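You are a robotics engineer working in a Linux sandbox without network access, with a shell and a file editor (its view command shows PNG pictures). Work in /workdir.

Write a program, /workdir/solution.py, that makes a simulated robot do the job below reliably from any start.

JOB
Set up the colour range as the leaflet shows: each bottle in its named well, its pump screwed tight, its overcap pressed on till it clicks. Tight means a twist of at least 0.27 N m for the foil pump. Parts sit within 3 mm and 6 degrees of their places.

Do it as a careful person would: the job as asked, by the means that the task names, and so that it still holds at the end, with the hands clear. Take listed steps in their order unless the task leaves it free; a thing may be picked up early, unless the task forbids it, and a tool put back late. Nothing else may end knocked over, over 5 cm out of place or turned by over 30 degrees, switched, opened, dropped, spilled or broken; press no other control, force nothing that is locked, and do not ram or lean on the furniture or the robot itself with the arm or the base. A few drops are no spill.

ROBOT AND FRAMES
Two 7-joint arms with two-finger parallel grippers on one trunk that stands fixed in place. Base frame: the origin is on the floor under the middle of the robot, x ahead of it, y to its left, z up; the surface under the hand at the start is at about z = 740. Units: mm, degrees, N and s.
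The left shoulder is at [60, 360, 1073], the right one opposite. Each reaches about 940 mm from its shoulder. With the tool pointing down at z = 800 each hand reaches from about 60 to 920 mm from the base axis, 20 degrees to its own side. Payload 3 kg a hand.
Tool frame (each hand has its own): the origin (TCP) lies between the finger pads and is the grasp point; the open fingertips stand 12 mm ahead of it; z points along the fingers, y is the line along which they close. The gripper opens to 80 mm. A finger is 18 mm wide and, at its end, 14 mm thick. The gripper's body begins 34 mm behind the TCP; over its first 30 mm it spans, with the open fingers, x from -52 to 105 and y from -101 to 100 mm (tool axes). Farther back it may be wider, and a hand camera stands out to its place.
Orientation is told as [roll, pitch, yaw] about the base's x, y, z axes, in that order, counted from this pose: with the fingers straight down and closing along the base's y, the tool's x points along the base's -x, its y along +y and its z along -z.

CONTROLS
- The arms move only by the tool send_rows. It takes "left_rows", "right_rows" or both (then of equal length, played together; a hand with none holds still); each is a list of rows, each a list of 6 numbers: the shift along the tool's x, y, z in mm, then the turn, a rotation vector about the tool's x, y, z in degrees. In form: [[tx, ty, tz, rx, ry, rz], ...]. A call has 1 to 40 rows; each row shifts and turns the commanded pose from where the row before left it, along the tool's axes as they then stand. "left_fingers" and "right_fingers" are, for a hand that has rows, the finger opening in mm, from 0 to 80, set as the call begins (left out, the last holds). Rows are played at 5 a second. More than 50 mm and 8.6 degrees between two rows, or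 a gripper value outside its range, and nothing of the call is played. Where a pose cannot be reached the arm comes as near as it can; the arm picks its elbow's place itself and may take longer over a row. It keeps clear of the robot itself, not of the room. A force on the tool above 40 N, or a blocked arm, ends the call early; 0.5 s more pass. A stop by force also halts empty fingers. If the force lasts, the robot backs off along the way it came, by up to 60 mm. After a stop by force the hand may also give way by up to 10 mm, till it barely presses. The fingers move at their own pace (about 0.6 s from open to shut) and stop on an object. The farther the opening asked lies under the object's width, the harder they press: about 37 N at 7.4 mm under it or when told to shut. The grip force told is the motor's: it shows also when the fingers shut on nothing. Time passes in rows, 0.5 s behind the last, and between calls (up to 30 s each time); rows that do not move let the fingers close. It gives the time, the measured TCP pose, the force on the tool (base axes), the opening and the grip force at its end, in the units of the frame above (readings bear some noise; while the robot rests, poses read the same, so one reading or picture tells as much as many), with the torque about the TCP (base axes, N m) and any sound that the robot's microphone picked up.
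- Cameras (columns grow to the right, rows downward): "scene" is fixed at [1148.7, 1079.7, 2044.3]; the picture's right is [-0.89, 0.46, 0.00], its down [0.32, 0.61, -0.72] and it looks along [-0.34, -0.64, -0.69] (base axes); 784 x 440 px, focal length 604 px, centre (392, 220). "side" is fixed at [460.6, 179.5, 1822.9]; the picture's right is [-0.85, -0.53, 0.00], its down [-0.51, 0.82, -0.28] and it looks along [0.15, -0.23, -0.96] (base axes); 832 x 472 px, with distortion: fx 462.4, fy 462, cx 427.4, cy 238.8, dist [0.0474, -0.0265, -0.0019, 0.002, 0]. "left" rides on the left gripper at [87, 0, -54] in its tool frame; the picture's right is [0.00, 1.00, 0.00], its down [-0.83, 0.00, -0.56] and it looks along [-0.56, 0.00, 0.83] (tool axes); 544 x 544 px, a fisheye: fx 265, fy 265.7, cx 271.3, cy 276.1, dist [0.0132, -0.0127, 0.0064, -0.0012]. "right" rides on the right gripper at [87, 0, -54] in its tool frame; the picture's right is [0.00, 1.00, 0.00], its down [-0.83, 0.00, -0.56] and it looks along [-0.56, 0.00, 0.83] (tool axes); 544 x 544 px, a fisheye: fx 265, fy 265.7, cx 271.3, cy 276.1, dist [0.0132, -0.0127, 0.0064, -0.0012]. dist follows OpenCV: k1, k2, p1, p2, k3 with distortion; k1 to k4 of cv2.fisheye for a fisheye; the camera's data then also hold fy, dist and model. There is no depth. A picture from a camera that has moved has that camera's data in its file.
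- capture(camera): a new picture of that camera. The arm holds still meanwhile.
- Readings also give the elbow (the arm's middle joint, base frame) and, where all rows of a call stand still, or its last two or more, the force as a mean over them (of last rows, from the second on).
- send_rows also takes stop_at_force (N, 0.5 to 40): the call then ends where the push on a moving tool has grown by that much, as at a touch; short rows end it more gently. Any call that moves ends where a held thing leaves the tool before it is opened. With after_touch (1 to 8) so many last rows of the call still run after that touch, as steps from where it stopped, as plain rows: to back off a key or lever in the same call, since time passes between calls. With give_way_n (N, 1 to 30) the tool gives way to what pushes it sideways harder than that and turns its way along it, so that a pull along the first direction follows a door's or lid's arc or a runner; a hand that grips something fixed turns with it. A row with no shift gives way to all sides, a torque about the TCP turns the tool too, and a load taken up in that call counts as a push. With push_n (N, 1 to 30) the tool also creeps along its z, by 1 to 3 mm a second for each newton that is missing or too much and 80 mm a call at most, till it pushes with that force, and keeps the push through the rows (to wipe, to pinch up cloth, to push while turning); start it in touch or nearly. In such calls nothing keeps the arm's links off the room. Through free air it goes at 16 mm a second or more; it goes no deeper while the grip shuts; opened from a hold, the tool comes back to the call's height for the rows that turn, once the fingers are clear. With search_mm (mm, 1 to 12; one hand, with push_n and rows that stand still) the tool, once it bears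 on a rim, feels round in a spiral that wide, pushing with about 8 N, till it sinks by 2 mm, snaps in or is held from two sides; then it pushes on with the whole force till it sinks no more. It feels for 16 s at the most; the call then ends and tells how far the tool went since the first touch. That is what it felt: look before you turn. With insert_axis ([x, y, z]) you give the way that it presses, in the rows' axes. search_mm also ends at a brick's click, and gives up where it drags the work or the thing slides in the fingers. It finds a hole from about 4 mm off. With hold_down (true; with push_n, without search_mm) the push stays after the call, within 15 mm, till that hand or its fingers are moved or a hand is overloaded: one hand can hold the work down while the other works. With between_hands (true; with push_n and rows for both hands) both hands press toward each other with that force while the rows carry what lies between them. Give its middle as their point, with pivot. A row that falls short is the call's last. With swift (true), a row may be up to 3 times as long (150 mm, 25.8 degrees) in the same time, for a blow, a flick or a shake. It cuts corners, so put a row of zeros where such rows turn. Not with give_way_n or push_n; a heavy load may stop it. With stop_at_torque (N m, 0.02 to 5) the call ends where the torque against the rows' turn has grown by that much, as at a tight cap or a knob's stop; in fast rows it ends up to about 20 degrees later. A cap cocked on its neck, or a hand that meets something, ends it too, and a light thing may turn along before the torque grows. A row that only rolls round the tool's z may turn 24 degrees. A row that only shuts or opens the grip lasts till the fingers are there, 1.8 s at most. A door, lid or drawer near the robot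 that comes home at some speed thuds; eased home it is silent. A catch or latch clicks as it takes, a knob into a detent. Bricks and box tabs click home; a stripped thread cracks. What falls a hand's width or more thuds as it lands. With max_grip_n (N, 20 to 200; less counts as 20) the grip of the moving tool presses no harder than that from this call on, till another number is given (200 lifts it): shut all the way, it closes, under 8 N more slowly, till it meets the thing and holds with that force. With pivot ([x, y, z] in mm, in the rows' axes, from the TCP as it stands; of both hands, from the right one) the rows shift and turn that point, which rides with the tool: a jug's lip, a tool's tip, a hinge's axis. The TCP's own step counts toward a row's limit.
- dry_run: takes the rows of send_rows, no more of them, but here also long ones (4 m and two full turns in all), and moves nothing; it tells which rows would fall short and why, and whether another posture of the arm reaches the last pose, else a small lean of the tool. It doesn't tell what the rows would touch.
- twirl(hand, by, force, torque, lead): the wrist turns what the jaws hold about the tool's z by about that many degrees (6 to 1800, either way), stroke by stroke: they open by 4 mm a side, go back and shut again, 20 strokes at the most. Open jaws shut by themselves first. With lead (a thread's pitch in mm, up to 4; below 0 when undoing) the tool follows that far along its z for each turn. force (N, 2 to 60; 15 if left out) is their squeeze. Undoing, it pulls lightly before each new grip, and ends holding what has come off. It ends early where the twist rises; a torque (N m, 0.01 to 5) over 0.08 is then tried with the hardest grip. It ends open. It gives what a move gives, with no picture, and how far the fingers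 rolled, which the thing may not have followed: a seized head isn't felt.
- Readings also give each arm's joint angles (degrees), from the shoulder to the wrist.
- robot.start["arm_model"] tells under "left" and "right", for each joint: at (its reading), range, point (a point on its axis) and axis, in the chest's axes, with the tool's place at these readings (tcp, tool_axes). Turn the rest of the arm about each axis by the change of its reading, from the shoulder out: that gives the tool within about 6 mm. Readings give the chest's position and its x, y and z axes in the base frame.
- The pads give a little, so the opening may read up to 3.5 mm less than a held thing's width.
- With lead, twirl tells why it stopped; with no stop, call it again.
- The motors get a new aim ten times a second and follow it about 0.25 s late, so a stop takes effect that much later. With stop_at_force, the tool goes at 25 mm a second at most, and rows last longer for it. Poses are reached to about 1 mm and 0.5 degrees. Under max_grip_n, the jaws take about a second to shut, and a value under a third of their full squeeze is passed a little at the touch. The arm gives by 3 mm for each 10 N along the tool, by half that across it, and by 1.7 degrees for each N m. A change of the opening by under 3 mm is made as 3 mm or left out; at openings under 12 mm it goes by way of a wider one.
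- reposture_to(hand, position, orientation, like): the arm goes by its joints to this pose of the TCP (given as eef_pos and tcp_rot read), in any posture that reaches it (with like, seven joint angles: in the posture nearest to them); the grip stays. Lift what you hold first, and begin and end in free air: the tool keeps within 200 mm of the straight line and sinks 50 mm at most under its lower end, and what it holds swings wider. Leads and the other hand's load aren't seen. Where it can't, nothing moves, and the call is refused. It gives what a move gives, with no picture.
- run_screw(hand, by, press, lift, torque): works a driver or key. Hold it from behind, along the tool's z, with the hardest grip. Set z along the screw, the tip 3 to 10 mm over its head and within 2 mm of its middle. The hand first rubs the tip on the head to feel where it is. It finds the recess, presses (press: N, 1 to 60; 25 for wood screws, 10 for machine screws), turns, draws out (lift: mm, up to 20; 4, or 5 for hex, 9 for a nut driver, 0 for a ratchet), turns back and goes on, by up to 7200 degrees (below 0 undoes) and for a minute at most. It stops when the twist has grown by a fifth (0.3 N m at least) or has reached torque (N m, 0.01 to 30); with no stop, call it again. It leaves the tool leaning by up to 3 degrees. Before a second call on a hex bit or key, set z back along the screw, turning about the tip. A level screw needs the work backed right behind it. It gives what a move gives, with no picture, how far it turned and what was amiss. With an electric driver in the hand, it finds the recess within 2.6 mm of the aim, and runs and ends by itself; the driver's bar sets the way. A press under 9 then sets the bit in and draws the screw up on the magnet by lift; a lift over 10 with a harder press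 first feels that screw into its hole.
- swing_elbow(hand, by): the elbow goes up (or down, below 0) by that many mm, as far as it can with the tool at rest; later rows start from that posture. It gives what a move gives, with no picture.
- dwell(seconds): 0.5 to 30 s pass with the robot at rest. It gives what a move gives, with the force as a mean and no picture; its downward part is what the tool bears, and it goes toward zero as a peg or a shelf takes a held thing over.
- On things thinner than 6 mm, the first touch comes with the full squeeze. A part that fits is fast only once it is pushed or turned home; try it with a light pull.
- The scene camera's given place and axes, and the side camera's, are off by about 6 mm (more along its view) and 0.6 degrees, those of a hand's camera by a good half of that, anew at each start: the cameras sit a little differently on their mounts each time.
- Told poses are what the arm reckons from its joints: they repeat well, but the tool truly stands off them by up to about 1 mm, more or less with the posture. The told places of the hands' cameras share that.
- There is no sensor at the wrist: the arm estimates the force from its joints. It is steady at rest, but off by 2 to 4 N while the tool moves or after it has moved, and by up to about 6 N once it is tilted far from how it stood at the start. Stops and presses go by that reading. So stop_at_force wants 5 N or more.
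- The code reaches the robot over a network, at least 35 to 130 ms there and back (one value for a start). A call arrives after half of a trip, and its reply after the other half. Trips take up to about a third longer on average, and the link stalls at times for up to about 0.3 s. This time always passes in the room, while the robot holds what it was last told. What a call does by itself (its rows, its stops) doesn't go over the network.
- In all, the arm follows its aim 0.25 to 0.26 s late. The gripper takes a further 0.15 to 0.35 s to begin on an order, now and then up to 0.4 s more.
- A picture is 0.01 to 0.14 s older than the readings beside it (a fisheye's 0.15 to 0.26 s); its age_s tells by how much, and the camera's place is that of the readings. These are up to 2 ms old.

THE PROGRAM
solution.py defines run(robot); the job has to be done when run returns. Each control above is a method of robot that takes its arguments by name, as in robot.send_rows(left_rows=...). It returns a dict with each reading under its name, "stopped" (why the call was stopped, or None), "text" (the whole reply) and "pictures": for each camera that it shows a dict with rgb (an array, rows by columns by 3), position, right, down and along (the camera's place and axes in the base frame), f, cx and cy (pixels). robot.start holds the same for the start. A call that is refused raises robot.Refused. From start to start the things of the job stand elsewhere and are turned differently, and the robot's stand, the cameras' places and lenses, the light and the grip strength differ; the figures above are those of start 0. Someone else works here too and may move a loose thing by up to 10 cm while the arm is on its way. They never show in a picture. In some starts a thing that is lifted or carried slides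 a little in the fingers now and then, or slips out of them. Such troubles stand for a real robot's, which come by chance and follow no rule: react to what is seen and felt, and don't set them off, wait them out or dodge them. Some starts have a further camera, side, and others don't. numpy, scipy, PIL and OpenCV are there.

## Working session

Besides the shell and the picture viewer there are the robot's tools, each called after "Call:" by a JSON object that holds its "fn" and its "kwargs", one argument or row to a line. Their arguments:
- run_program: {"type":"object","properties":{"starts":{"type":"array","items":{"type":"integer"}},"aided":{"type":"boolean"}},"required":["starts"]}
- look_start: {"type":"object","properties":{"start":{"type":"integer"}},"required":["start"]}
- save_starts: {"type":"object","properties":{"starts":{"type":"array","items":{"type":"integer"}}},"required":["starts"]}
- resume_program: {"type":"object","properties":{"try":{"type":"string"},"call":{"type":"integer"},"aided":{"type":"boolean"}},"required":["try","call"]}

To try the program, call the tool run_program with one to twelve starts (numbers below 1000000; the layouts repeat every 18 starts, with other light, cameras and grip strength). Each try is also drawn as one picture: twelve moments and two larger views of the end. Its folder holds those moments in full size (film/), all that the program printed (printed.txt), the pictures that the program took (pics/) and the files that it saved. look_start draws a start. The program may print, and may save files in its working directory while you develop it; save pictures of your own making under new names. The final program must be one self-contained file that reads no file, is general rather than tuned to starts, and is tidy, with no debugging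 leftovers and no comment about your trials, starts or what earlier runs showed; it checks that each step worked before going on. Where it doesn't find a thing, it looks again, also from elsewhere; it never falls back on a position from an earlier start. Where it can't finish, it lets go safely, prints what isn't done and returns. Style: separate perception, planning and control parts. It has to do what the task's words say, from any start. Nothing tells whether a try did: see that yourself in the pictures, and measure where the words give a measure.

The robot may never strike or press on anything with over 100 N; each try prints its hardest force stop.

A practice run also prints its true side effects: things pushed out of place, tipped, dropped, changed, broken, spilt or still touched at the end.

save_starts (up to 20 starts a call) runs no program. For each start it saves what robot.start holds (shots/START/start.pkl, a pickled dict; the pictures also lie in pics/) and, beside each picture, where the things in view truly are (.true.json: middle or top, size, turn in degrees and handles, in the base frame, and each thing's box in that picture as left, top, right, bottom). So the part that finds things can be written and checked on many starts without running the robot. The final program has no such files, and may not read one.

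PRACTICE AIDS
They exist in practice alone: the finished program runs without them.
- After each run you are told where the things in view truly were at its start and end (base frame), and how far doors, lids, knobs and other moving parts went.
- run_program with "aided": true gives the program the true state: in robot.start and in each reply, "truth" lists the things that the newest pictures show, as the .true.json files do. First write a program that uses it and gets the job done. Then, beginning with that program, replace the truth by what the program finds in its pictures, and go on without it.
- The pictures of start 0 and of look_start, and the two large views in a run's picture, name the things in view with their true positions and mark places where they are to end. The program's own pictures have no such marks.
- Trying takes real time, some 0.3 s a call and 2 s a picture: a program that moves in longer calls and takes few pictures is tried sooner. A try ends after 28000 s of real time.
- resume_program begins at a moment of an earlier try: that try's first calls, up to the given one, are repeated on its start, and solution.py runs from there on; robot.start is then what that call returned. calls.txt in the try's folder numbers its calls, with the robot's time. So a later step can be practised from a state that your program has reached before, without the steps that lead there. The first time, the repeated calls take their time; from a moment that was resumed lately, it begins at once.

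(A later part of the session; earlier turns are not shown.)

```bash
cd /workdir && cat src/c1_plan.py src/c2_grips.py
```

```text
# ======================================================================================
# Planning: the arm's kinematics, clearances, and the choice of grips, viewpoints and routes
# ======================================================================================

class Chain:
    """Kinematics of one arm, for many postures at once. Joint angles are in radians."""
    EASY = np.radians([5.0, -5.0, 0.0, 125.0, 0.0, 60.0, -45.0])
    MARGIN = math.radians(8)
    LEAST_BEND = math.radians(34)

    def __init__(self, start, side):
        model = start["arm_model"][side]
        chest = Pose(np.array(start["chest position"], float), np.array(start["chest axes"], float).T)
        self.zero = np.radians(model["at"])
        self.low, self.high = np.radians(model["range"]).T + [[self.MARGIN], [-self.MARGIN]]
        self.low[3] = max(self.low[3], self.LEAST_BEND)
        self.points = chest.outer(model["point"])
        self.axes = unit(np.array(model["axis"]) @ chest.R.T)
        self.skews = np.cross(np.eye(3), self.axes[:, None])
        self.tool = Pose(chest.outer(model["tcp"]),
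                         Rotation.from_matrix(chest.R @ np.array(model["tool_axes"]).T).as_matrix())
        self.roll = np.sign(self.axes[6] @ self.tool.R[:, 2]) * np.radians(np.eye(7)[6])    # of one degree, clockwise

    def room(self, q):
        """How many degrees the tool can still roll counterclockwise, and how many clockwise."""
        return np.sort((np.array([self.low[6], self.high[6]]) - q[6]) / self.roll[6]) * [-1, 1]

    def forward(self, q):
        """The tool's poses, and a point on each joint's axis with that axis."""
        R, shift = np.tile(np.eye(3), (len(q), 1, 1)), np.zeros((len(q), 3))
        points, axes = np.empty((len(q), 7, 3)), np.empty((len(q), 7, 3))
        for i, skew in enumerate(self.skews):
            points[:, i], axes[:, i] = R @ self.points[i] + shift, R @ self.axes[i]
            angle = (q[:, i] - self.zero[i])[:, None, None]
            R = R @ (np.eye(3) + np.sin(angle) * skew + (1 - np.cos(angle)) * (skew @ skew))
            shift = points[:, i] - R @ self.points[i]
        return Pose(R @ self.tool.p + shift, R @ self.tool.R), points, axes

    def solve(self, poses, seed=None):
        """Joint angles for the poses, near the seed if there is one, and which poses are reached."""
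        q = np.array(np.broadcast_to(self.EASY if seed is None else seed, (len(poses.p), 7)))
        if seed is None:
            q = self._descend(poses, q, 16, free=True)[0]
        q, miss = self._descend(poses, q, 16, free=False)
        return q, miss < 1.0

    def _descend(self, poses, q, steps, free):
        """Damped least squares. Left free, the last joint wraps round and the elbow seeks its ease."""
        lever = 300.0
        middle = (self.low[6] + self.high[6]) / 2
        for _ in range(steps):
            tool, points, axes = self.forward(q)
            twist = Rotation.from_matrix(poses.R @ tool.R.transpose(0, 2, 1)).as_rotvec()
            error = np.concatenate([(poses.p - tool.p) / lever, twist], 1)
            miss = np.linalg.norm(error, axis=1) * lever
            if miss.max() < 0.05:
                break
            columns = np.concatenate([np.cross(axes, tool.p[:, None] - points) / lever, axes], 2)
            jacobian = columns.transpose(0, 2, 1)
            ease = (self.EASY - q) * [0, 0, 0.2, 0, 0.03, 0, 0] * free
            rest = error[..., None] - jacobian @ ease[..., None]
            step = (columns @ np.linalg.solve(jacobian @ columns + 1e-3 * np.eye(6), rest))[..., 0] + ease
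            q = q + step * np.minimum(1, 0.5 / (np.abs(step).max(1, keepdims=True) + 1e-9))
            if free:
                q[:, 6] = (q[:, 6] - middle + math.pi) % math.tau + middle - math.pi
                q[:, :6] = np.clip(q[:, :6], self.low[:6], self.high[:6])
            else:
                q = np.clip(q, self.low, self.high)
        return q, miss

    def strain(self, q):
        """How awkward each posture is: near a joint's stop, or with the wrist almost straight."""
        room = np.degrees(np.minimum(q - self.low, self.high - q))
        degrees = np.degrees(q)
        return ((np.clip(25 - room, 0, None) / 10) ** 2).sum(1) + \
            (np.clip(np.abs(degrees[:, 2]) - 35, 0, None) / 20) ** 2 + \
            (np.clip(np.abs(degrees[:, 4]) - 80, 0, None) / 20) ** 2 + \
            (np.clip(np.abs(degrees[:, 5] - 85) - 62, 0, None) / 8) ** 2

    def limb_points(self, q):
        """Points along the middle of the forearm and the wrist."""
        points = self.forward(q)[1]
        share = np.linspace(0, 1, 8)[:, None]
        return np.concatenate([points[:, 3:4] * (1 - share) + points[:, 5:6] * share, points[:, 6:7]], 1)


class Margin(NamedTuple):
    beside: float
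    above: float
    above_ground: float


TIGHT, NEAR, WIDE = Margin(2, 1, 1), Margin(6, 3, 1), Margin(14, 5, 1)
RESTING, ROOMY, LIMB = Margin(32, 20, 1), Margin(32, 28, 45), Margin(70, 62, 62)
CARRYING = Margin(16, 16, 18)   # so low that a part that slips out does not fall far
TRAVEL = Margin(32, 25, 165)    # high enough to pass over a bottle wherever it may have been put


class Relief:
    """Height maps of everything on the table, each grown by a margin."""
    CELL, CORNER, SIZE = 2.0, np.array([-200.0, -1000.0]), (1000, 800)

    def __init__(self, world, parts):
        self.station, self.table = world.station, world.station.p[2] + TABLE.top
        self.mat = world.station.outer(MAT.corners)
        hulls = world.fixed_hulls() + [hull for part in parts for hull in part.hulls()]
        self.hulls = sorted(hulls, key=lambda hull: hull[:, 2].max())
        self.maps = {}

    def _draw(self, margin):
        heights = np.full(self.SIZE, self.table + margin.above_ground, np.float32)
        layers = [(self.mat, margin.above_ground)] + [(hull, margin.above) for hull in self.hulls]
        for hull, above in sorted(layers, key=lambda layer: layer[0][:, 2].max() + layer[1]):
            grown = (hull[:, None] + margin.beside * heading(np.arange(0, 360, 22.5))).reshape(-1, 3)
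            cells = np.round((grown[:, :2] - self.CORNER) / self.CELL).astype(np.int32)
            cv2.fillConvexPoly(heights, cv2.convexHull(cells), float(hull[:, 2].max() + above))
        return heights

    def gap(self, points, margin):
        """How high each set of points stands over the relief; below 0 it is in the way."""
        if margin not in self.maps:
            self.maps[margin] = self._draw(margin)
        cells = np.rint((points[..., :2] - self.CORNER) / self.CELL).astype(np.intp)
        heights = self.maps[margin][np.clip(cells[..., 1], 0, self.SIZE[0] - 1),
                                    np.clip(cells[..., 0], 0, self.SIZE[1] - 1)]
        return (points[..., 2] - heights).min(-1)


def hand_points(opening, load=None):
    """Points all over the hand and what it holds, in the tool's frame."""
    clouds = []
    for block in finger_blocks(opening) + HAND_BLOCKS:
        spacing = 13 if block[2][1] > -100 else 26
        points = grid(*(np.linspace(a, b, math.ceil((b - a) / spacing) + 1) for a, b in block))
        low, high = np.array(block).T
        clouds.append(points[((points == low) | (points == high)).any(1)])
    if load is not None:
        for a, b, *radii in load.shape.sections:
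            along = np.linspace(a, b, math.ceil((b - a) / 20) + 1)
            clouds.append(load.rings(along, np.full(len(along), max(radii)), 8).reshape(-1, 3))
    return np.concatenate(clouds)


class Stop(NamedTuple):
    """A pose for one hand, the posture that reaches it, and how much speaks against it."""
    side: str
    pose: Pose
    q: np.ndarray
    cost: float


class Wish(NamedTuple):
    """A point to look at, and where the camera should be as seen from it."""
    target: np.ndarray
    azimuth: float
    elevation: float
    distance: float


class Planner:
    """Chooses poses that an arm reaches, and that the hand can come down to and leave upward."""
    PARK = {"left": (330.0, 470.0, 1190.0), "right": (330.0, -430.0, 1190.0)}
    # How bad it is for a part to slip out: by its height over the table, and by its place from the brink to the leaflet.
    HARM_BY_FALL, HARM_BY_X = ((29, 45, 220), (50, 220, 400)), ((-400, -135, -50, 50), (500, 0, 0, 60))

    def __init__(self, start):
        self.chains = {side: Chain(start, side) for side in SIDES}

    def rate(self, side, poses, relief, opening, rise=0.0):
        """The cost of each pose (infinite where it cannot be had) and its posture."""
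        chain = self.chains[side]
        cost, q = np.full(len(poses.p), np.inf), np.zeros((len(poses.p), 7))
        points = poses.outer(hand_points(opening))
        free = np.flatnonzero(relief.gap(points, TIGHT) >= 0)
        if not len(free):
            return cost, q
        poses, points = poses.at(free), points[free]
        q[free], reached = chain.solve(poses)
        lift = np.maximum(np.broadcast_to(rise, cost.shape)[free], -relief.gap(points, TRAVEL))
        raised, reached_above = chain.solve(poses.raised(lift), q[free])
        clear = relief.gap(chain.limb_points(q[free]), LIMB) >= 0
        crowding = 6.0 * (relief.gap(points, NEAR) < 0) + 1.5 * (relief.gap(points, WIDE) < 0)
        strain = np.maximum(chain.strain(q[free]), chain.strain(raised))
        cost[free] = np.where(reached & reached_above & clear, crowding + strain, np.inf)
        return cost, q

    def best(self, side, poses, relief, opening, now, extra=0.0, rise=0.0):
        """The best of the poses, or None; those near the posture that the arm has now are preferred."""
        cost, q = self.rate(side, poses, relief, opening, rise)
        cost = cost + extra + 0.5 * np.abs(q - now).max(1)
        index = int(cost.argmin())
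        return Stop(side, poses.at(index), q[index], cost[index]) if np.isfinite(cost[index]) else None

    def parking(self, side):
        pose = Pose(np.array([self.PARK[side]]), frame(-UP, heading([180.0])))
        return Stop(side, pose.at(0), self.chains[side].solve(pose)[0][0], 0.0)

    def upright(self, side, place, relief, opening, now):
        """The best upright pose at the place, or None."""
        poses = Pose(np.tile(place, (24, 1)), frame(-UP, heading(np.arange(24) * 15.0)))
        return self.best(side, poses, relief, opening, now)

    def wound_back(self, stop):
        """The same stop, with the wrist rolled counterclockwise as far as it goes."""
        chain = self.chains[stop.side]
        back = chain.room(stop.q)[0] - 10
        return stop._replace(pose=Pose(stop.pose.p, stop.pose.R @ turn(UP, -back)), q=stop.q - back * chain.roll)

    def elbow_up(self, side, pose, now):
        """If the elbow has strayed far to one side, the posture in which it is up again at the same pose."""
        seed = np.r_[now[0] + now[2], now[1], 0.0, now[3:]]
        (q,), (reached,) = self.chains[side].solve(Pose(pose.p[None], pose.R[None]), seed)
        return q if reached and abs(now[2]) - abs(q[2]) > math.radians(30) else None

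    def swing(self, side, pose, now, pivot, relief, opening):
        """How far the hand can swing each way round an upright axis through the pivot."""
        chain, angles = self.chains[side], np.arange(-110.0, 111.0, 5.0)
        poses = Pose(pivot + turn(UP, angles) @ (pose.p - pivot), turn(UP, angles) @ pose.R)
        q, reached = chain.solve(poses, now + np.outer(angles * pose.R[2, 2], chain.roll))
        free = reached & (np.abs(q - now)[:, :6].max(1) < 0.45) & (relief.gap(chain.limb_points(q), LIMB) >= 0) & \
            (relief.gap(poses.outer(hand_points(opening)), NEAR) >= 0)
        return (min(-5.0, angles[~free & (angles < 0)].max(initial=-115) + 5),
                max(5.0, angles[~free & (angles > 0)].min(initial=115) - 5))

    def viewpoint(self, side, relief, blinds, wish, now, load, opening):
        """A pose for the hand's camera as near to the wished one as can be, with none of the blinds in sight."""
        swing, climb, stretch, aim = grid((0, -25, 25, -50, 50, -90, 90, -135, 135, 180), (0, -12, 14, 28),
                                          (1, 1.25, 1.55, 2), (8, -10, 26)).T
        out, steep = heading(wish.azimuth + swing), np.minimum(wish.elevation + climb, 86)
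        rays = np.cos(np.radians(steep))[:, None] * out + np.sin(np.radians(steep))[:, None] * UP
        eyes = wish.target + (wish.distance * stretch)[:, None] * rays
        R = frame(-UP, out) @ turn([0, 1, 0], steep - CAMERA_DIP - aim)
        poses = Pose(eyes - R @ CAMERA_AT, R)
        sight = wish.target + rays[:, None] * np.arange(25.0, 300.0, 6.0)[:, None]
        extra = np.abs(swing) / 20 + np.abs(climb) / 12 + 4 * (stretch - 1) + np.abs(aim - 8) / 30 + \
            4.0 * (blinds.gap(sight, NEAR) < 0) + 3.0 * (blinds.gap(sight, WIDE) < 0)
        extra[relief.gap(poses.outer(hand_points(opening, load)), ROOMY) < 0] = np.inf
        wanted = np.argsort(extra)[:200]
        return self.best(side, poses.at(wanted), relief, opening, now, extra[wanted])

    def low_routes(self, start, q, stop, relief, body):
        """Ways on which a load stays close over the ground, round things and off the table's edge: the best first."""
        chain, steps = self.chains[stop.side], np.arange(61)
        joints = np.linspace(q, stop.q, len(steps))
        swept = chain.forward(joints)[0]
        straight = Pose(np.linspace(start.p, stop.pose.p, len(steps)), np.array([start.R, *swept.R[1:-1], stop.pose.R]))
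        points, limbs = straight.outer(body), chain.limb_points(joints) + (straight.p - swept.p)[:, None]
        lanes = 5.0 * np.arange(-32, 33)[:, None] * unit(np.cross(UP, stop.pose.p - start.p))
        lifts = -np.array([np.minimum(relief.gap(points + lane, CARRYING), relief.gap(limbs + lane, LIMB)) for lane in lanes])
        bends = np.array([np.interp(steps, [0, 12, 30, 48, 60], row) for row in np.eye(5)[1:4]])
        chosen = grid(*[np.arange(-32, 33, 4)] * 3) @ bends
        places = straight.p + (lanes[33] * chosen[..., None]) + lifts[np.rint(chosen).astype(int) + 32, steps, None] * UP
        places[..., 2] = ndimage.grey_closing(ndimage.maximum_filter1d(places[..., 2], 3), (1, 9))
        falls = places[..., 2] - straight.p[:, 2] + points[..., 2].min(1) - relief.table
        harm = np.interp(falls, *self.HARM_BY_FALL) + np.interp(relief.station.inner(places)[..., 0], *self.HARM_BY_X)
        costs = dot(np.linalg.norm(np.diff(places, axis=1), axis=-1), harm[:, 1:])
        for index in np.argsort(costs)[[0, 10, 40, 150]]:
            path = Pose(places[index], straight.R)
            postures, reached = chain.solve(path, joints)
            if reached.all() and relief.gap(chain.limb_points(postures), LIMB).min() > -12:
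                yield path

    def routes(self, start, q, stop, relief, body):
        """Ways from above the start to above the stop, clear of everything: the direct one first."""
        chain = self.chains[stop.side]
        ends = Pose(np.array([start.p, stop.pose.p]), np.array([start.R, stop.pose.R]))
        ends = ends.raised(np.maximum(0, -relief.gap(ends.outer(body), TRAVEL)))
        (first, last), _ = chain.solve(ends, np.array([q, stop.q]))
        halfway = (first + last) / 2
        drawn_in = np.r_[halfway[0], Chain.EASY[1:6], halfway[6]]
        for postures in ((first, last), (first, drawn_in, last)):
            legs = [np.linspace(a, b, math.ceil(np.degrees(np.abs(b - a)).max() / 2.5) + 2)
                    for a, b in itertools.pairwise(postures)]
            joints = np.concatenate(legs)
            path = chain.forward(joints)[0]
            share = np.linspace(0, 1, len(joints))[:, None]
            path = path.shifted((ends.p[0] - path.p[0]) * (1 - share) + (ends.p[1] - path.p[-1]) * share)
            path.R[[0, -1]] = ends.R
            lack = np.maximum(-relief.gap(path.outer(body), TRAVEL), -relief.gap(chain.limb_points(joints), LIMB))
            lack = ndimage.maximum_filter1d(np.maximum(lack, 0), 3)
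            lift = np.minimum(np.maximum.accumulate(lack), np.maximum.accumulate(lack[::-1])[::-1])
            path = path.raised(lift)
            if lift.max() < 250 and chain.solve(path, joints)[1].all():
                yield path


class Fit(NamedTuple):
    """How the fingers take a shape."""
    height: float       # of the tool over its foot, in an untilted grip
    lowest: float       # how near to its foot they may come
    width: float
    opening: float
    squeezes: tuple     # gently first, so that the part finds its place between them


FITS = {BOTTLE: Fit(118.0, 106.5, 22.4, 42.0, (20.0, 200.0)), PUMP: Fit(18.0, 4.5, 27.0, 41.0, (20.0, 200.0)),
        CAP: Fit(16.0, 4.5, 23.0, 37.0, (20.0,))}
BY_BODY = FITS[BOTTLE]._replace(width=36.4, opening=54.0, squeezes=(20.0,))
BY_HEAD = FITS[PUMP]._replace(lowest=30.5, width=15.4, opening=29.0, squeezes=(20.0,))
BY_ENDS = FITS[CAP]._replace(width=CAP.top)
SPINS = np.arange(0.0, 360.0, 15.0)


class Grip(NamedTuple):
    """A way to hold a part: where it then is in the tool's frame, how the fingers take it, and what speaks against it."""
    held: Part
    fit: Fit
    cost: float


def grip_across(shape, tilt, along, fit, cost):
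    """A grip across the axis, so far from the foot. Untilted, the hand comes from the top; tilted, it spares the ground."""
    sine, cosine = math.sin(math.radians(tilt)), math.cos(math.radians(tilt))
    ahead = max(0.0, FINGER_AHEAD * abs(sine) + FINGER_HALF * abs(cosine) + 2.5 - shape.radius) * (abs(tilt) >= 45)
    axis = np.array([sine, 0.0, -cosine])
    foot = ahead * np.array([np.sign(tilt) * cosine, 0.0, abs(sine)]) - along * axis
    return Grip(Part(shape, foot, axis), fit, cost + abs(tilt) / 60)


def upper_grip(shape, tilt, fit, cost=0.0):
    """A grip that leaves the part's foot free to be put together with the others."""
    slant = math.radians(abs(tilt))
    along = fit.lowest + FINGER_AHEAD * abs(math.cos(slant)) + FINGER_HALF * math.sin(slant) if tilt else fit.height
    return grip_across(shape, tilt, along if abs(tilt) <= 90 else shape.top - along, fit, cost)


def both_ways(*tilts):
    return [sign * tilt for tilt in tilts for sign in (1, -1)]


def grips_for(shape):
    """The usual grips, and those that only serve to get a part out of an awkward place."""
    grips = [upper_grip(shape, tilt, FITS[shape], 2.0 * (shape is PUMP and tilt != 0))
             for tilt in [0] + both_ways(15, 30, 45, 52, 60, 68, 75, 90)]
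    if shape is BOTTLE:
        grips += [grip_across(BOTTLE, tilt, 30.0, BY_BODY, 3.0) for tilt in both_ways(90, 105, 120)]
    if shape is PUMP:
        grips += [upper_grip(PUMP, tilt, BY_HEAD, 6.0) for tilt in both_ways(52, 60, 75, 90)]
    if shape is CAP:
        grips += [upper_grip(CAP, tilt, FITS[CAP]) for tilt in both_ways(105, 120, 135)]
        grips += [grip_across(CAP, tilt, along, FITS[CAP], 3.0) for tilt in both_ways(75, 105) for along in (7.0, 21.0)]
        grips += [Grip(Part(CAP, np.array([aside, -sign * CAP.top / 2, 6.5]), np.array([0.0, sign, 0.0])), BY_ENDS,
                       4.0 + abs(aside) / 3) for sign in (1, -1) for aside in (0.0, 5.0, -5.0)]
    return grips


def holding(helds, part):
    """The tool's poses in which each of the held parts coincides with the part: a full turn round its axis."""
    axes, feet = np.array([held.axis for held in helds]), np.array([held.foot for held in helds])
    R = frame(part.axis, across(part.axis)) @ turn(UP, SPINS) @ np.swapaxes(frame(axes, across(axes)), 1, 2)[:, None]
    return Pose((part.foot - (R @ feet[:, None, :, None])[..., 0]).reshape(-1, 3), R.reshape(-1, 3, 3))


def aligned(pose, held, part):
    """The pose nearest to the given one in which the held part coincides with the part."""
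    axis = pose.R @ held.axis
    R = turn(np.cross(axis, part.axis), angle_between(axis, part.axis)) @ pose.R
    return Pose(part.foot - R @ held.foot, R)


class Transfer(NamedTuple):
    """One hand takes a part in a grip and brings it to a goal."""
    part: Part
    goal: Part
    grip: Grip
    pick: Stop
    cost: float


def cheapest(choices):
    return min(filter(None, choices), key=lambda choice: choice.cost, default=None)


class Handling:
    """Plans how parts get from where they are to where they belong, if need be by way of a free spot on the mat."""
    SPOTS = grid(np.arange(-175, 70, 30), np.arange(-110, 380, 30), [0])

    def __init__(self, planner, world):
        self.planner, self.world = planner, world

    def _rate(self, side, grips, part, relief):
        """Poses, costs and postures, by grip and by spin, for having the part where it is."""
        poses = holding([grip.held for grip in grips], part)
        openings = np.repeat([grip.fit.opening for grip in grips], len(SPINS))
        cost, q = np.full(len(poses.p), np.inf), np.zeros((len(poses.p), 7))
        rise = -relief.gap(np.vstack(part.hulls()), TRAVEL)
        for opening in set(openings):
            level = np.flatnonzero((openings == opening) & (np.abs(poses.R[:, 2, 1]) < (0.05 if part.lying else 0.4)))
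            if len(level):
                cost[level], q[level] = self.planner.rate(side, poses.at(level), relief, opening, rise)
        return poses, cost.reshape(len(grips), -1), q.reshape(len(grips), -1, 7)

    def _grip_costs(self, side, part, relief):
        return self._rate(side, grips_for(part.shape), part, relief)[1].min(1)

    def pick_cost(self, part, relief):
        own = [grip.cost for grip in grips_for(part.shape)]
        return min((self._grip_costs(side, part, relief) + own).min() for side in SIDES)

    def transfer(self, part, goals, at_part, at_goal, penalties=itertools.repeat(0.0)):
        """The cheapest way for one hand to bring the part to one of the goals, or None."""
        choices = []
        for side in SIDES:
            grips = grips_for(part.shape)
            grips = list(itertools.compress(grips, np.isfinite(self._grip_costs(side, part, at_part))))
            if not grips:
                continue
            own = np.array([grip.cost for grip in grips])
            poses, picks, q_pick = self._rate(side, grips, part, at_part)
            for goal, penalty in zip(goals, penalties):
                _, puts, q_put = self._rate(side, grips, goal, at_goal)
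                cost = (picks + own[:, None])[:, :, None] + puts[:, None] + \
                    0.5 * np.abs(q_pick[:, :, None] - q_put[:, None]).max(-1)
                i, j, k = np.unravel_index(cost.argmin(), cost.shape)
                if np.isfinite(cost[i, j, k]):
                    pick = Stop(side, poses.at(i * len(SPINS) + j), q_pick[i, j], picks[i, j])
                    choices.append(Transfer(part, goal, grips[i], pick, cost[i, j, k] + penalty))
        return cheapest(choices)

    def way_out(self, part):
        """The first move of a part that is picked up. A pump's tube comes out of the rack or a bottle lengthwise."""
        tube = self.world.station.inner(part.point(np.linspace(PUMP.bottom, 0, 10)))
        if part.shape is PUMP and (not part.lying or RACK.holds(tube).any()):
            return (20 - PUMP.bottom) * unit(part.axis + max(0.0, 0.45 - part.axis[2]) * UP)
        return 20 * UP

    def put(self, side, held, goal, relief, now):
        """The best stop at which a hand has what it holds at the goal, or None."""
        poses, cost, q = self._rate(side, [Grip(held, FITS[held.shape], 0.0)], goal, relief)
        cost = cost[0] + 0.5 * np.abs(q[0] - now).max(1)
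        index = int(cost.argmin())
        return Stop(side, poses.at(index), q[0, index], cost[index]) if np.isfinite(cost[index]) else None

    def free_spots(self, part, shun):
        """A few spots of the mat, as far from the other parts and from each other as can be."""
        local = self.SPOTS[~PLINTH.holds(self.SPOTS, 55) & ~RACK.holds(self.SPOTS, 100)]
        spots = self.world.station.outer(local)
        room = np.minimum(130, 0.6 * part.distance(spots) + 30)
        free = np.ones(len(spots), bool)
        for other in self.world.parts + [well.finished()[0] for well in self.world.wells]:
            if other is not part:
                room = np.minimum(room, other.distance(spots) + 45 * (other.lying or other.shape is CAP))
                free &= other.distance(spots) > (170 if other in shun else other.shape.radius + 28)
        chosen = []
        for spot in spots[free][np.argsort((0.05 * np.abs(local[:, 1]) - room)[free], kind="stable")]:
            if len(chosen) < 6 and all(np.linalg.norm(spot - other) > 75 for other in chosen):
                chosen.append(spot)
        return chosen

    def rests(self, part, relief, shun=()):
        """Ways for the part to rest on the mat, clear of everything, or in the rack."""
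        ways = [(False, 0)] * (part.shape is not PUMP and part.oriented)
        ways += [(True, angle) for angle in range(0, 360, 45)] * (part.shape is not BOTTLE or part.lying)
        rests = []
        for spot, (lying, angle) in itertools.product(self.free_spots(part, shun), ways):
            rest = at_rest(self.world, part.shape, lying, [*spot[:2], angle])
            core = rest.point(np.linspace(rest.shape.bottom, rest.shape.top, 12)) + 2 * UP
            if relief.gap(core, RESTING) >= 0 and MAT.holds(self.world.station.inner(core), -15).all():
                rests.append(rest)
        return rests + [Part(PUMP, slot) for slot in self.world.free_slots() if part.shape is PUMP]

    def refuge(self, side, held, pose, now, relief):
        """The rest, upright if it can be, at which a hand best sets down what it holds."""
        rests = self.rests(held.carried_by(pose), relief)
        rests += [Part(CAP, rest.point(CAP.top), -UP) for rest in rests if rest.shape is CAP and not rest.lying]
        stops = [(self.put(side, held, rest, relief, now), rest) for rest in rests]
        costs = [(stop.cost + 8.0 * (1 - rest.axis[2]), index) for index, (stop, rest) in enumerate(stops) if stop]
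        if not costs:
            raise Trouble(f"there is no free spot for the {held}")
        return stops[min(costs)[1]][1]

    def detour(self, part, goal, now, later, at_goal, shun=()):
        """The first leg of a way to the goal by a free spot, with the cost of both legs; or None."""
        own = np.array([grip.cost for grip in grips_for(part.shape)])
        ends = {side: self._grip_costs(side, goal, at_goal) + own for side in SIDES}
        rests = self.rests(part, now, shun)
        onward = [min(40.0, *((self._grip_costs(side, rest, later) + ends[side]).min() for side in SIDES)) + 2.0 * rest.lying
                  for rest in rests]
        return self.transfer(part, rests, now, now, onward)
```

```bash
cd /workdir && cat src/a_model.py
```

```text
"""Sets up the colour range: bottles into their wells, pumps screwed tight, overcaps clicked on.

The file has five parts: the model of the things, perception, planning, control and the job.
Lengths are in mm, angles in degrees unless a name says otherwise, forces in N.
"""
import copy
import itertools
import math
from collections import Counter
from dataclasses import dataclass, field, replace
from functools import cached_property
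from typing import NamedTuple

import cv2
import numpy as np
from scipy import ndimage
from scipy.optimize import least_squares, linear_sum_assignment
from scipy.spatial.transform import Rotation, Slerp

# ======================================================================================
# Model: geometry, and the shapes of the things and of the hand
# ======================================================================================

UP = np.array([0.0, 0.0, 1.0])
SIDES = ("left", "right")


class Trouble(Exception):
    """A step went wrong in a way that a fresh look and another try may mend."""


class Gone(Trouble):
    """A part is not where it should be."""

    def __init__(self, part):
        super().__init__(f"the {part} is not where it was")
        self.part = part


class Stuck(Exception):
    """There is no way to go on with this step."""


def unit(v):
    v = np.asarray(v, float)
    return v / (np.linalg.norm(v, axis=-1, keepdims=True) + 1e-12)


def dot(a, b):
    return (a * b).sum(-1)


def heading(angle):
    """Level unit vector(s) at that angle from the x axis."""
    a = np.radians(angle)
    return np.stack([np.cos(a), np.sin(a), np.zeros_like(a)], -1)


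def bearing(v):
    return np.degrees(np.arctan2(v[..., 1], v[..., 0]))


def angle_between(a, b):
    return np.degrees(np.arccos(np.clip(dot(unit(a), unit(b)), -1, 1)))


def turn(axis, angle):
    """Rotation matrix (or matrices) about an axis."""
    return Rotation.from_rotvec(np.radians(angle)[..., None] * unit(axis)).as_matrix()


def frame(z, x):
    """Axes with that z, and with x as near to the given one as can be."""
    z = unit(z)
    x = unit(x - z * dot(x, z)[..., None])
    z = np.broadcast_to(z, x.shape)
    return np.stack([x, np.cross(z, x), z], -1)


def across(axis):
    """Some unit vector at a right angle to the axis: the most upward one, if it lies."""
    axis = np.asarray(axis, float)
    other = np.where(np.abs(axis[..., 2:]) < 0.9, UP, [1.0, 0.0, 0.0])
    return unit(other - axis * dot(other, axis)[..., None])


def grid(*axes):
    """All combinations of the given values, one to a row."""
    return np.stack(np.meshgrid(*axes, indexing="ij"), -1).reshape(-1, len(axes)).astype(float)


class Pose(NamedTuple):
    """A place and axes; both may have a leading dimension, for many poses at once."""
    p: np.ndarray
    R: np.ndarray

    def at(self, index):
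        return Pose(self.p[index], self.R[index])

    def shifted(self, by):
        return Pose(self.p + by, self.R)

    def raised(self, by):
        return self.shifted(np.asarray(by, float)[..., None] * UP)

    def outer(self, points):
        """From this frame into the base frame."""
        points = np.asarray(points, float)
        origin = self.p[:, None] if self.p.ndim == 2 and points.ndim == 2 else self.p
        return points @ np.swapaxes(self.R, -1, -2) + origin

    def inner(self, points):
        """From the base frame into this one."""
        return (points - self.p) @ self.R


class Shape(NamedTuple):
    """A turned part, as sections (from, to, radius at from, radius at to) along its axis."""
    name: str
    sections: tuple

    @property
    def bottom(self):
        return self.sections[0][0]

    @property
    def top(self):
        return self.sections[-1][1]

    @property
    def radius(self):
        return self.widest[2]

    @property
    def widest(self):
        return max(self.sections, key=lambda section: section[2] + section[3])


BOTTLE = Shape("bottle", ((0, 95, 18.7, 18.7), (95, 106, 18.7, 11), (106, 125, 11.2, 11.2)))
PUMP = Shape("pump", ((-102, 0, 2, 2), (0, 21, 13.5, 13.5), (21, 30, 10, 10), (30, 44, 8, 8)))
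CAP = Shape("overcap", ((0, 28, 11.5, 11.5),))
SHAPES = (BOTTLE, PUMP, CAP)

# The station's frame has its origin on the plinth's top, in the middle well; y runs along the wells.
WELL_NAMES = ("black", "white", "blue", "amber", "clear")
WELLS = np.array([[0.0, 64.0 * (2 - i), 0.0] for i in range(5)])
WELL_RADIUS, WELL_FLOOR, WELL_PLAY = 19.6, -17.0, 2.5
RACK_SLOTS = np.array([[-117.3, -196.5 - 50 * i, 90.0] for i in range(5)])
PLINTH_HEIGHT = 775.0


class Box(NamedTuple):
    x0: float
    x1: float
    y0: float
    y1: float
    top: float

    @property
    def corners(self):
        return np.array([[self.x0, self.y0, self.top], [self.x1, self.y0, self.top],
                         [self.x1, self.y1, self.top], [self.x0, self.y1, self.top]])

    def holds(self, points, margin=0.0):
        x, y = points[..., 0], points[..., 1]
        return (x > self.x0 - margin) & (x < self.x1 + margin) & (y > self.y0 - margin) & (y < self.y1 + margin)


TABLE = Box(-225, 568, -652, 650, -35)
MAT = Box(-214, 105, -440, 440, -25)
PLINTH = Box(-50, 34.7, -165.7, 165.7, 0)
RACK = Box(-141, -94, -424, -168, 90)
RACK_FOOT = Box(-149, -86, -424, -168, -20)
WALLS = (Box(-900, 900, -900, -655, 900), Box(570, 900, -900, 900, 900))
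LEAFLET_WIDTH, LEAFLET_HEIGHT, LEAFLET_LEAN, LEAFLET_LEDGE = 421.0, 301.0, 30.0, 5.5

# Heights of one part's foot over that of the part that bears it.
PUMP_SEATED, PUMP_TIGHT = 113.5, 109.0
CAP_RESTING, CAP_CLICKED = 21.0, 20.0
RIM_CATCH = 10.0    # how much higher a pump or an overcap stands when it is caught on the rim that it should go over
THREAD_LEAD, THREAD_TURN = 3.0, 540.0

# The hand, in the tool's frame.
CAMERA_AT = np.array([87.0, 0.0, -54.0])
CAMERA_DIP = 56.0
FINGER_AHEAD, FINGER_HALF = 11.5, 9.0
PAD_OUTLINE = np.array([(9, 1, 9.1), (9, 9.2, 9.1), (9, 9.2, -5), (-9, 8.6, -5.5), (-9, 1, -5.5)])    # y from its face
HAND_BLOCKS = (((-19, 19), (-102, 102), (-48, -34)), ((-31, 31), (-102, 102), (-115, -48)),
               ((-53, -28), (-20, 20), (-85, -44)), ((75, 110), (-14, 14), (-85, -50)),
               ((28, 80), (-14, 14), (-105, -80)), ((-50, 88), (-62, 62), (-150, -115)),
               ((-44, 44), (-44, 44), (-180, -150)))


def finger_blocks(opening):
    """Each finger as a slim tip and two thicker stretches behind it."""
    half = opening / 2
    steps = ((FINGER_HALF, 15, (-2, FINGER_AHEAD)), (10, 20, (-12, -2)), (10.5, 26, (-34, -12)))
    return tuple(((-x, x), tuple(sorted((side * half, side * (half + thick)))), z)
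                 for side in (1, -1) for x, thick, z in steps)


@dataclass(eq=False)
class Part:
    """A bottle, pump or overcap: where its foot is, and which way its axis points from there."""
    shape: Shape
    foot: np.ndarray
    axis: np.ndarray = field(default_factory=UP.copy)
    colour: str = ""
    tints: np.ndarray = None    # of a bottle: how unlike each colour it looks
    oriented: bool = False      # of an overcap: whether its foot is known to be the open end

    def __str__(self):
        return f"{self.colour} {self.shape.name}".strip()

    def point(self, along):
        return self.foot + np.asarray(along, float)[..., None] * self.axis

    @property
    def middle(self):
        return self.point(self.shape.top / 2)

    @property
    def lying(self):
        return bool(abs(self.axis[2]) < 0.7)

    def rings(self, along, radius, count=12):
        """Points on circles round the axis: one circle for each place along it."""
        axes = frame(self.axis, across(self.axis))
        circle = heading(np.arange(count) * 360 / count) @ axes.T
        return self.point(along)[:, None] + np.asarray(radius, float)[:, None, None] * circle

    def hulls(self):
        """The corners of each section."""
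        return [self.rings([a, b], [ra, rb]).reshape(-1, 3) for a, b, ra, rb in self.shape.sections]

    def distance(self, points):
        """How far the points are from the part's axis, as seen from above."""
        start, span = self.point(self.shape.bottom)[:2], (self.shape.top - self.shape.bottom) * self.axis[:2]
        share = np.clip((points[..., :2] - start) @ span / (span @ span + 1e-9), 0, 1)
        return np.linalg.norm(points[..., :2] - start - share[..., None] * span, axis=-1)

    def overlaps(self, other):
        core = self.point(np.linspace(5, self.shape.top - 5, 6))
        return other.distance(core).min() < 0.7 * (self.shape.radius + other.shape.radius)

    def seen_from(self, pose):
        return replace(self, foot=pose.inner(self.foot), axis=self.axis @ pose.R)

    def carried_by(self, pose):
        return replace(self, foot=pose.outer(self.foot), axis=pose.R @ self.axis)

    def move_to(self, other):
        self.foot, self.axis = other.foot, other.axis

    def turned_round(self):
        return replace(self, foot=self.point(self.shape.top), axis=-self.axis)

    def raised(self, by):
        return replace(self, foot=self.foot + by * UP)


@dataclass(eq=False)
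class Well:
    """One well of the plinth, and how far its work has come."""
    name: str
    floor: np.ndarray
    parts: list = field(default_factory=list)
    turned: float = 0.0     # how far its pump has been screwed down
    tight: bool = False
    clicked: bool = False

    def has(self, shape):
        return any(part.shape is shape for part in self.parts)

    @property
    def due(self):
        """The shape that is to be worked on next, or None."""
        return BOTTLE if not self.parts else PUMP if not self.tight else CAP if not self.clicked else None

    def seat(self, shape):
        """Where the next part, of that shape, comes to rest."""
        if shape is BOTTLE:
            return Part(BOTTLE, self.floor)
        return Part(shape, self.parts[-1].point(PUMP_SEATED if shape is PUMP else CAP_RESTING))

    def lose(self):
        """Takes its top part off the books; tells the trouble that this is."""
        if len(self.parts) < 3:
            self.turned, self.tight = 0.0, False
        return Gone(self.parts.pop())

    def finished(self):
        """The three parts as they are to end."""
        heights = (0, PUMP_TIGHT, PUMP_TIGHT + CAP_CLICKED)
        return [Part(shape, self.floor + height * UP) for shape, height in zip(SHAPES, heights)]


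class World:
    """What is known of the table: the station, the leaflet, the loose parts and the wells."""

    def __init__(self, station):
        self.station = station
        self.leaflet = None
        self.loose, self.carried = [], []
        self.searched = False   # whether there is nowhere left to look for what is missing
        self.wells = [Well(name, station.outer(at + WELL_FLOOR * UP)) for name, at in zip(WELL_NAMES, WELLS)]

    @property
    def parts(self):
        return self.loose + [part for well in self.wells for part in well.parts]

    def all_loose(self, shape):
        return [part for part in self.loose if part.shape is shape]

    def missing(self, shape):
        return len(self.wells) - sum(part.shape is shape for part in self.parts + self.carried)

    def knows(self, part):
        """Whether the part takes the room of one that is known, other than by standing on it."""
        return any(part.overlaps(other) and abs(part.middle[2] - other.middle[2]) < 0.5 * other.shape.top for other in self.parts)

    def free_slots(self):
        """The holes of the rack in which no pump is known to hang."""
        return [slot for slot in self.station.outer(RACK_SLOTS)
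                if all(np.linalg.norm(pump.foot - slot) > 20 for pump in self.all_loose(PUMP))]

    def waiting_for(self, shape):
        """The wells in which a part of that shape is the next to go."""
        return [well for well in self.wells if well.due is shape and not well.has(shape)]

    def perches(self, shape):
        """Where a part of that shape can be other than on the ground: in the rack, in a seat, or caught just over one."""
        seats = [well.seat(shape) for well in self.waiting_for(shape)]
        seats = [seat for seat in seats if not any(map(seat.overlaps, self.all_loose(shape)))]
        return seats + [seat.raised(RIM_CATCH) for seat in seats if shape is not BOTTLE] + \
            [Part(PUMP, slot) for slot in self.free_slots() if shape is PUMP]

    def add(self, part):
        """Books a part that was found. A pump or an overcap that has fallen into its seat stays there."""
        for well in self.waiting_for(part.shape):
            if part.shape is not BOTTLE and np.linalg.norm(part.foot - well.seat(part.shape).foot) < RIM_CATCH / 2:
                return well.parts.append(well.seat(part.shape))
        self.loose.append(part)

    def forget(self, part):
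        """Takes a loose part off the books; tells the trouble that this is."""
        self.loose.remove(part)
        return Gone(part)

    def ground(self, points):
        """The height of the table, mat or plinth under each point."""
        local = self.station.inner(points)
        top = np.where(PLINTH.holds(local), PLINTH.top, np.where(MAT.holds(local), MAT.top, TABLE.top))
        return self.station.p[2] + top

    def under_leaflet(self, points):
        stand = Box(0, 200, -LEAFLET_WIDTH / 2, LEAFLET_WIDTH / 2, 0)
        return np.zeros(len(points), bool) if self.leaflet is None else stand.holds(self.leaflet.inner(points))

    def leaflet_hulls(self):
        """The leaflet on its stand, as steps; till it is found, all the room that it may take."""
        if self.leaflet is None:
            return [self.station.outer(Box(110 + 0.55 * up, 570, -450, 380, TABLE.top + up + 27).corners)
                    for up in range(0, 270, 27)]
        slope = math.tan(math.radians(LEAFLET_LEAN))
        top = LEAFLET_HEIGHT * math.cos(math.radians(LEAFLET_LEAN)) + 2
        half = LEAFLET_WIDTH / 2 + 3
        return [self.leaflet.outer(Box(slope * up - 4, 200, -half, half, up + top / 20).corners)
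                for up in np.arange(20) * top / 20]

    def fixed_hulls(self):
        """What stands fixed; and, while a bottle is still to be found, all the room in which it may stand."""
        boxes = [PLINTH, RACK, RACK_FOOT, *WALLS]
        if self.missing(BOTTLE) and not self.searched:
            boxes.append(TABLE._replace(top=MAT.top + BOTTLE.top))
        return [self.station.outer(box.corners) for box in boxes] + self.leaflet_hulls()
```

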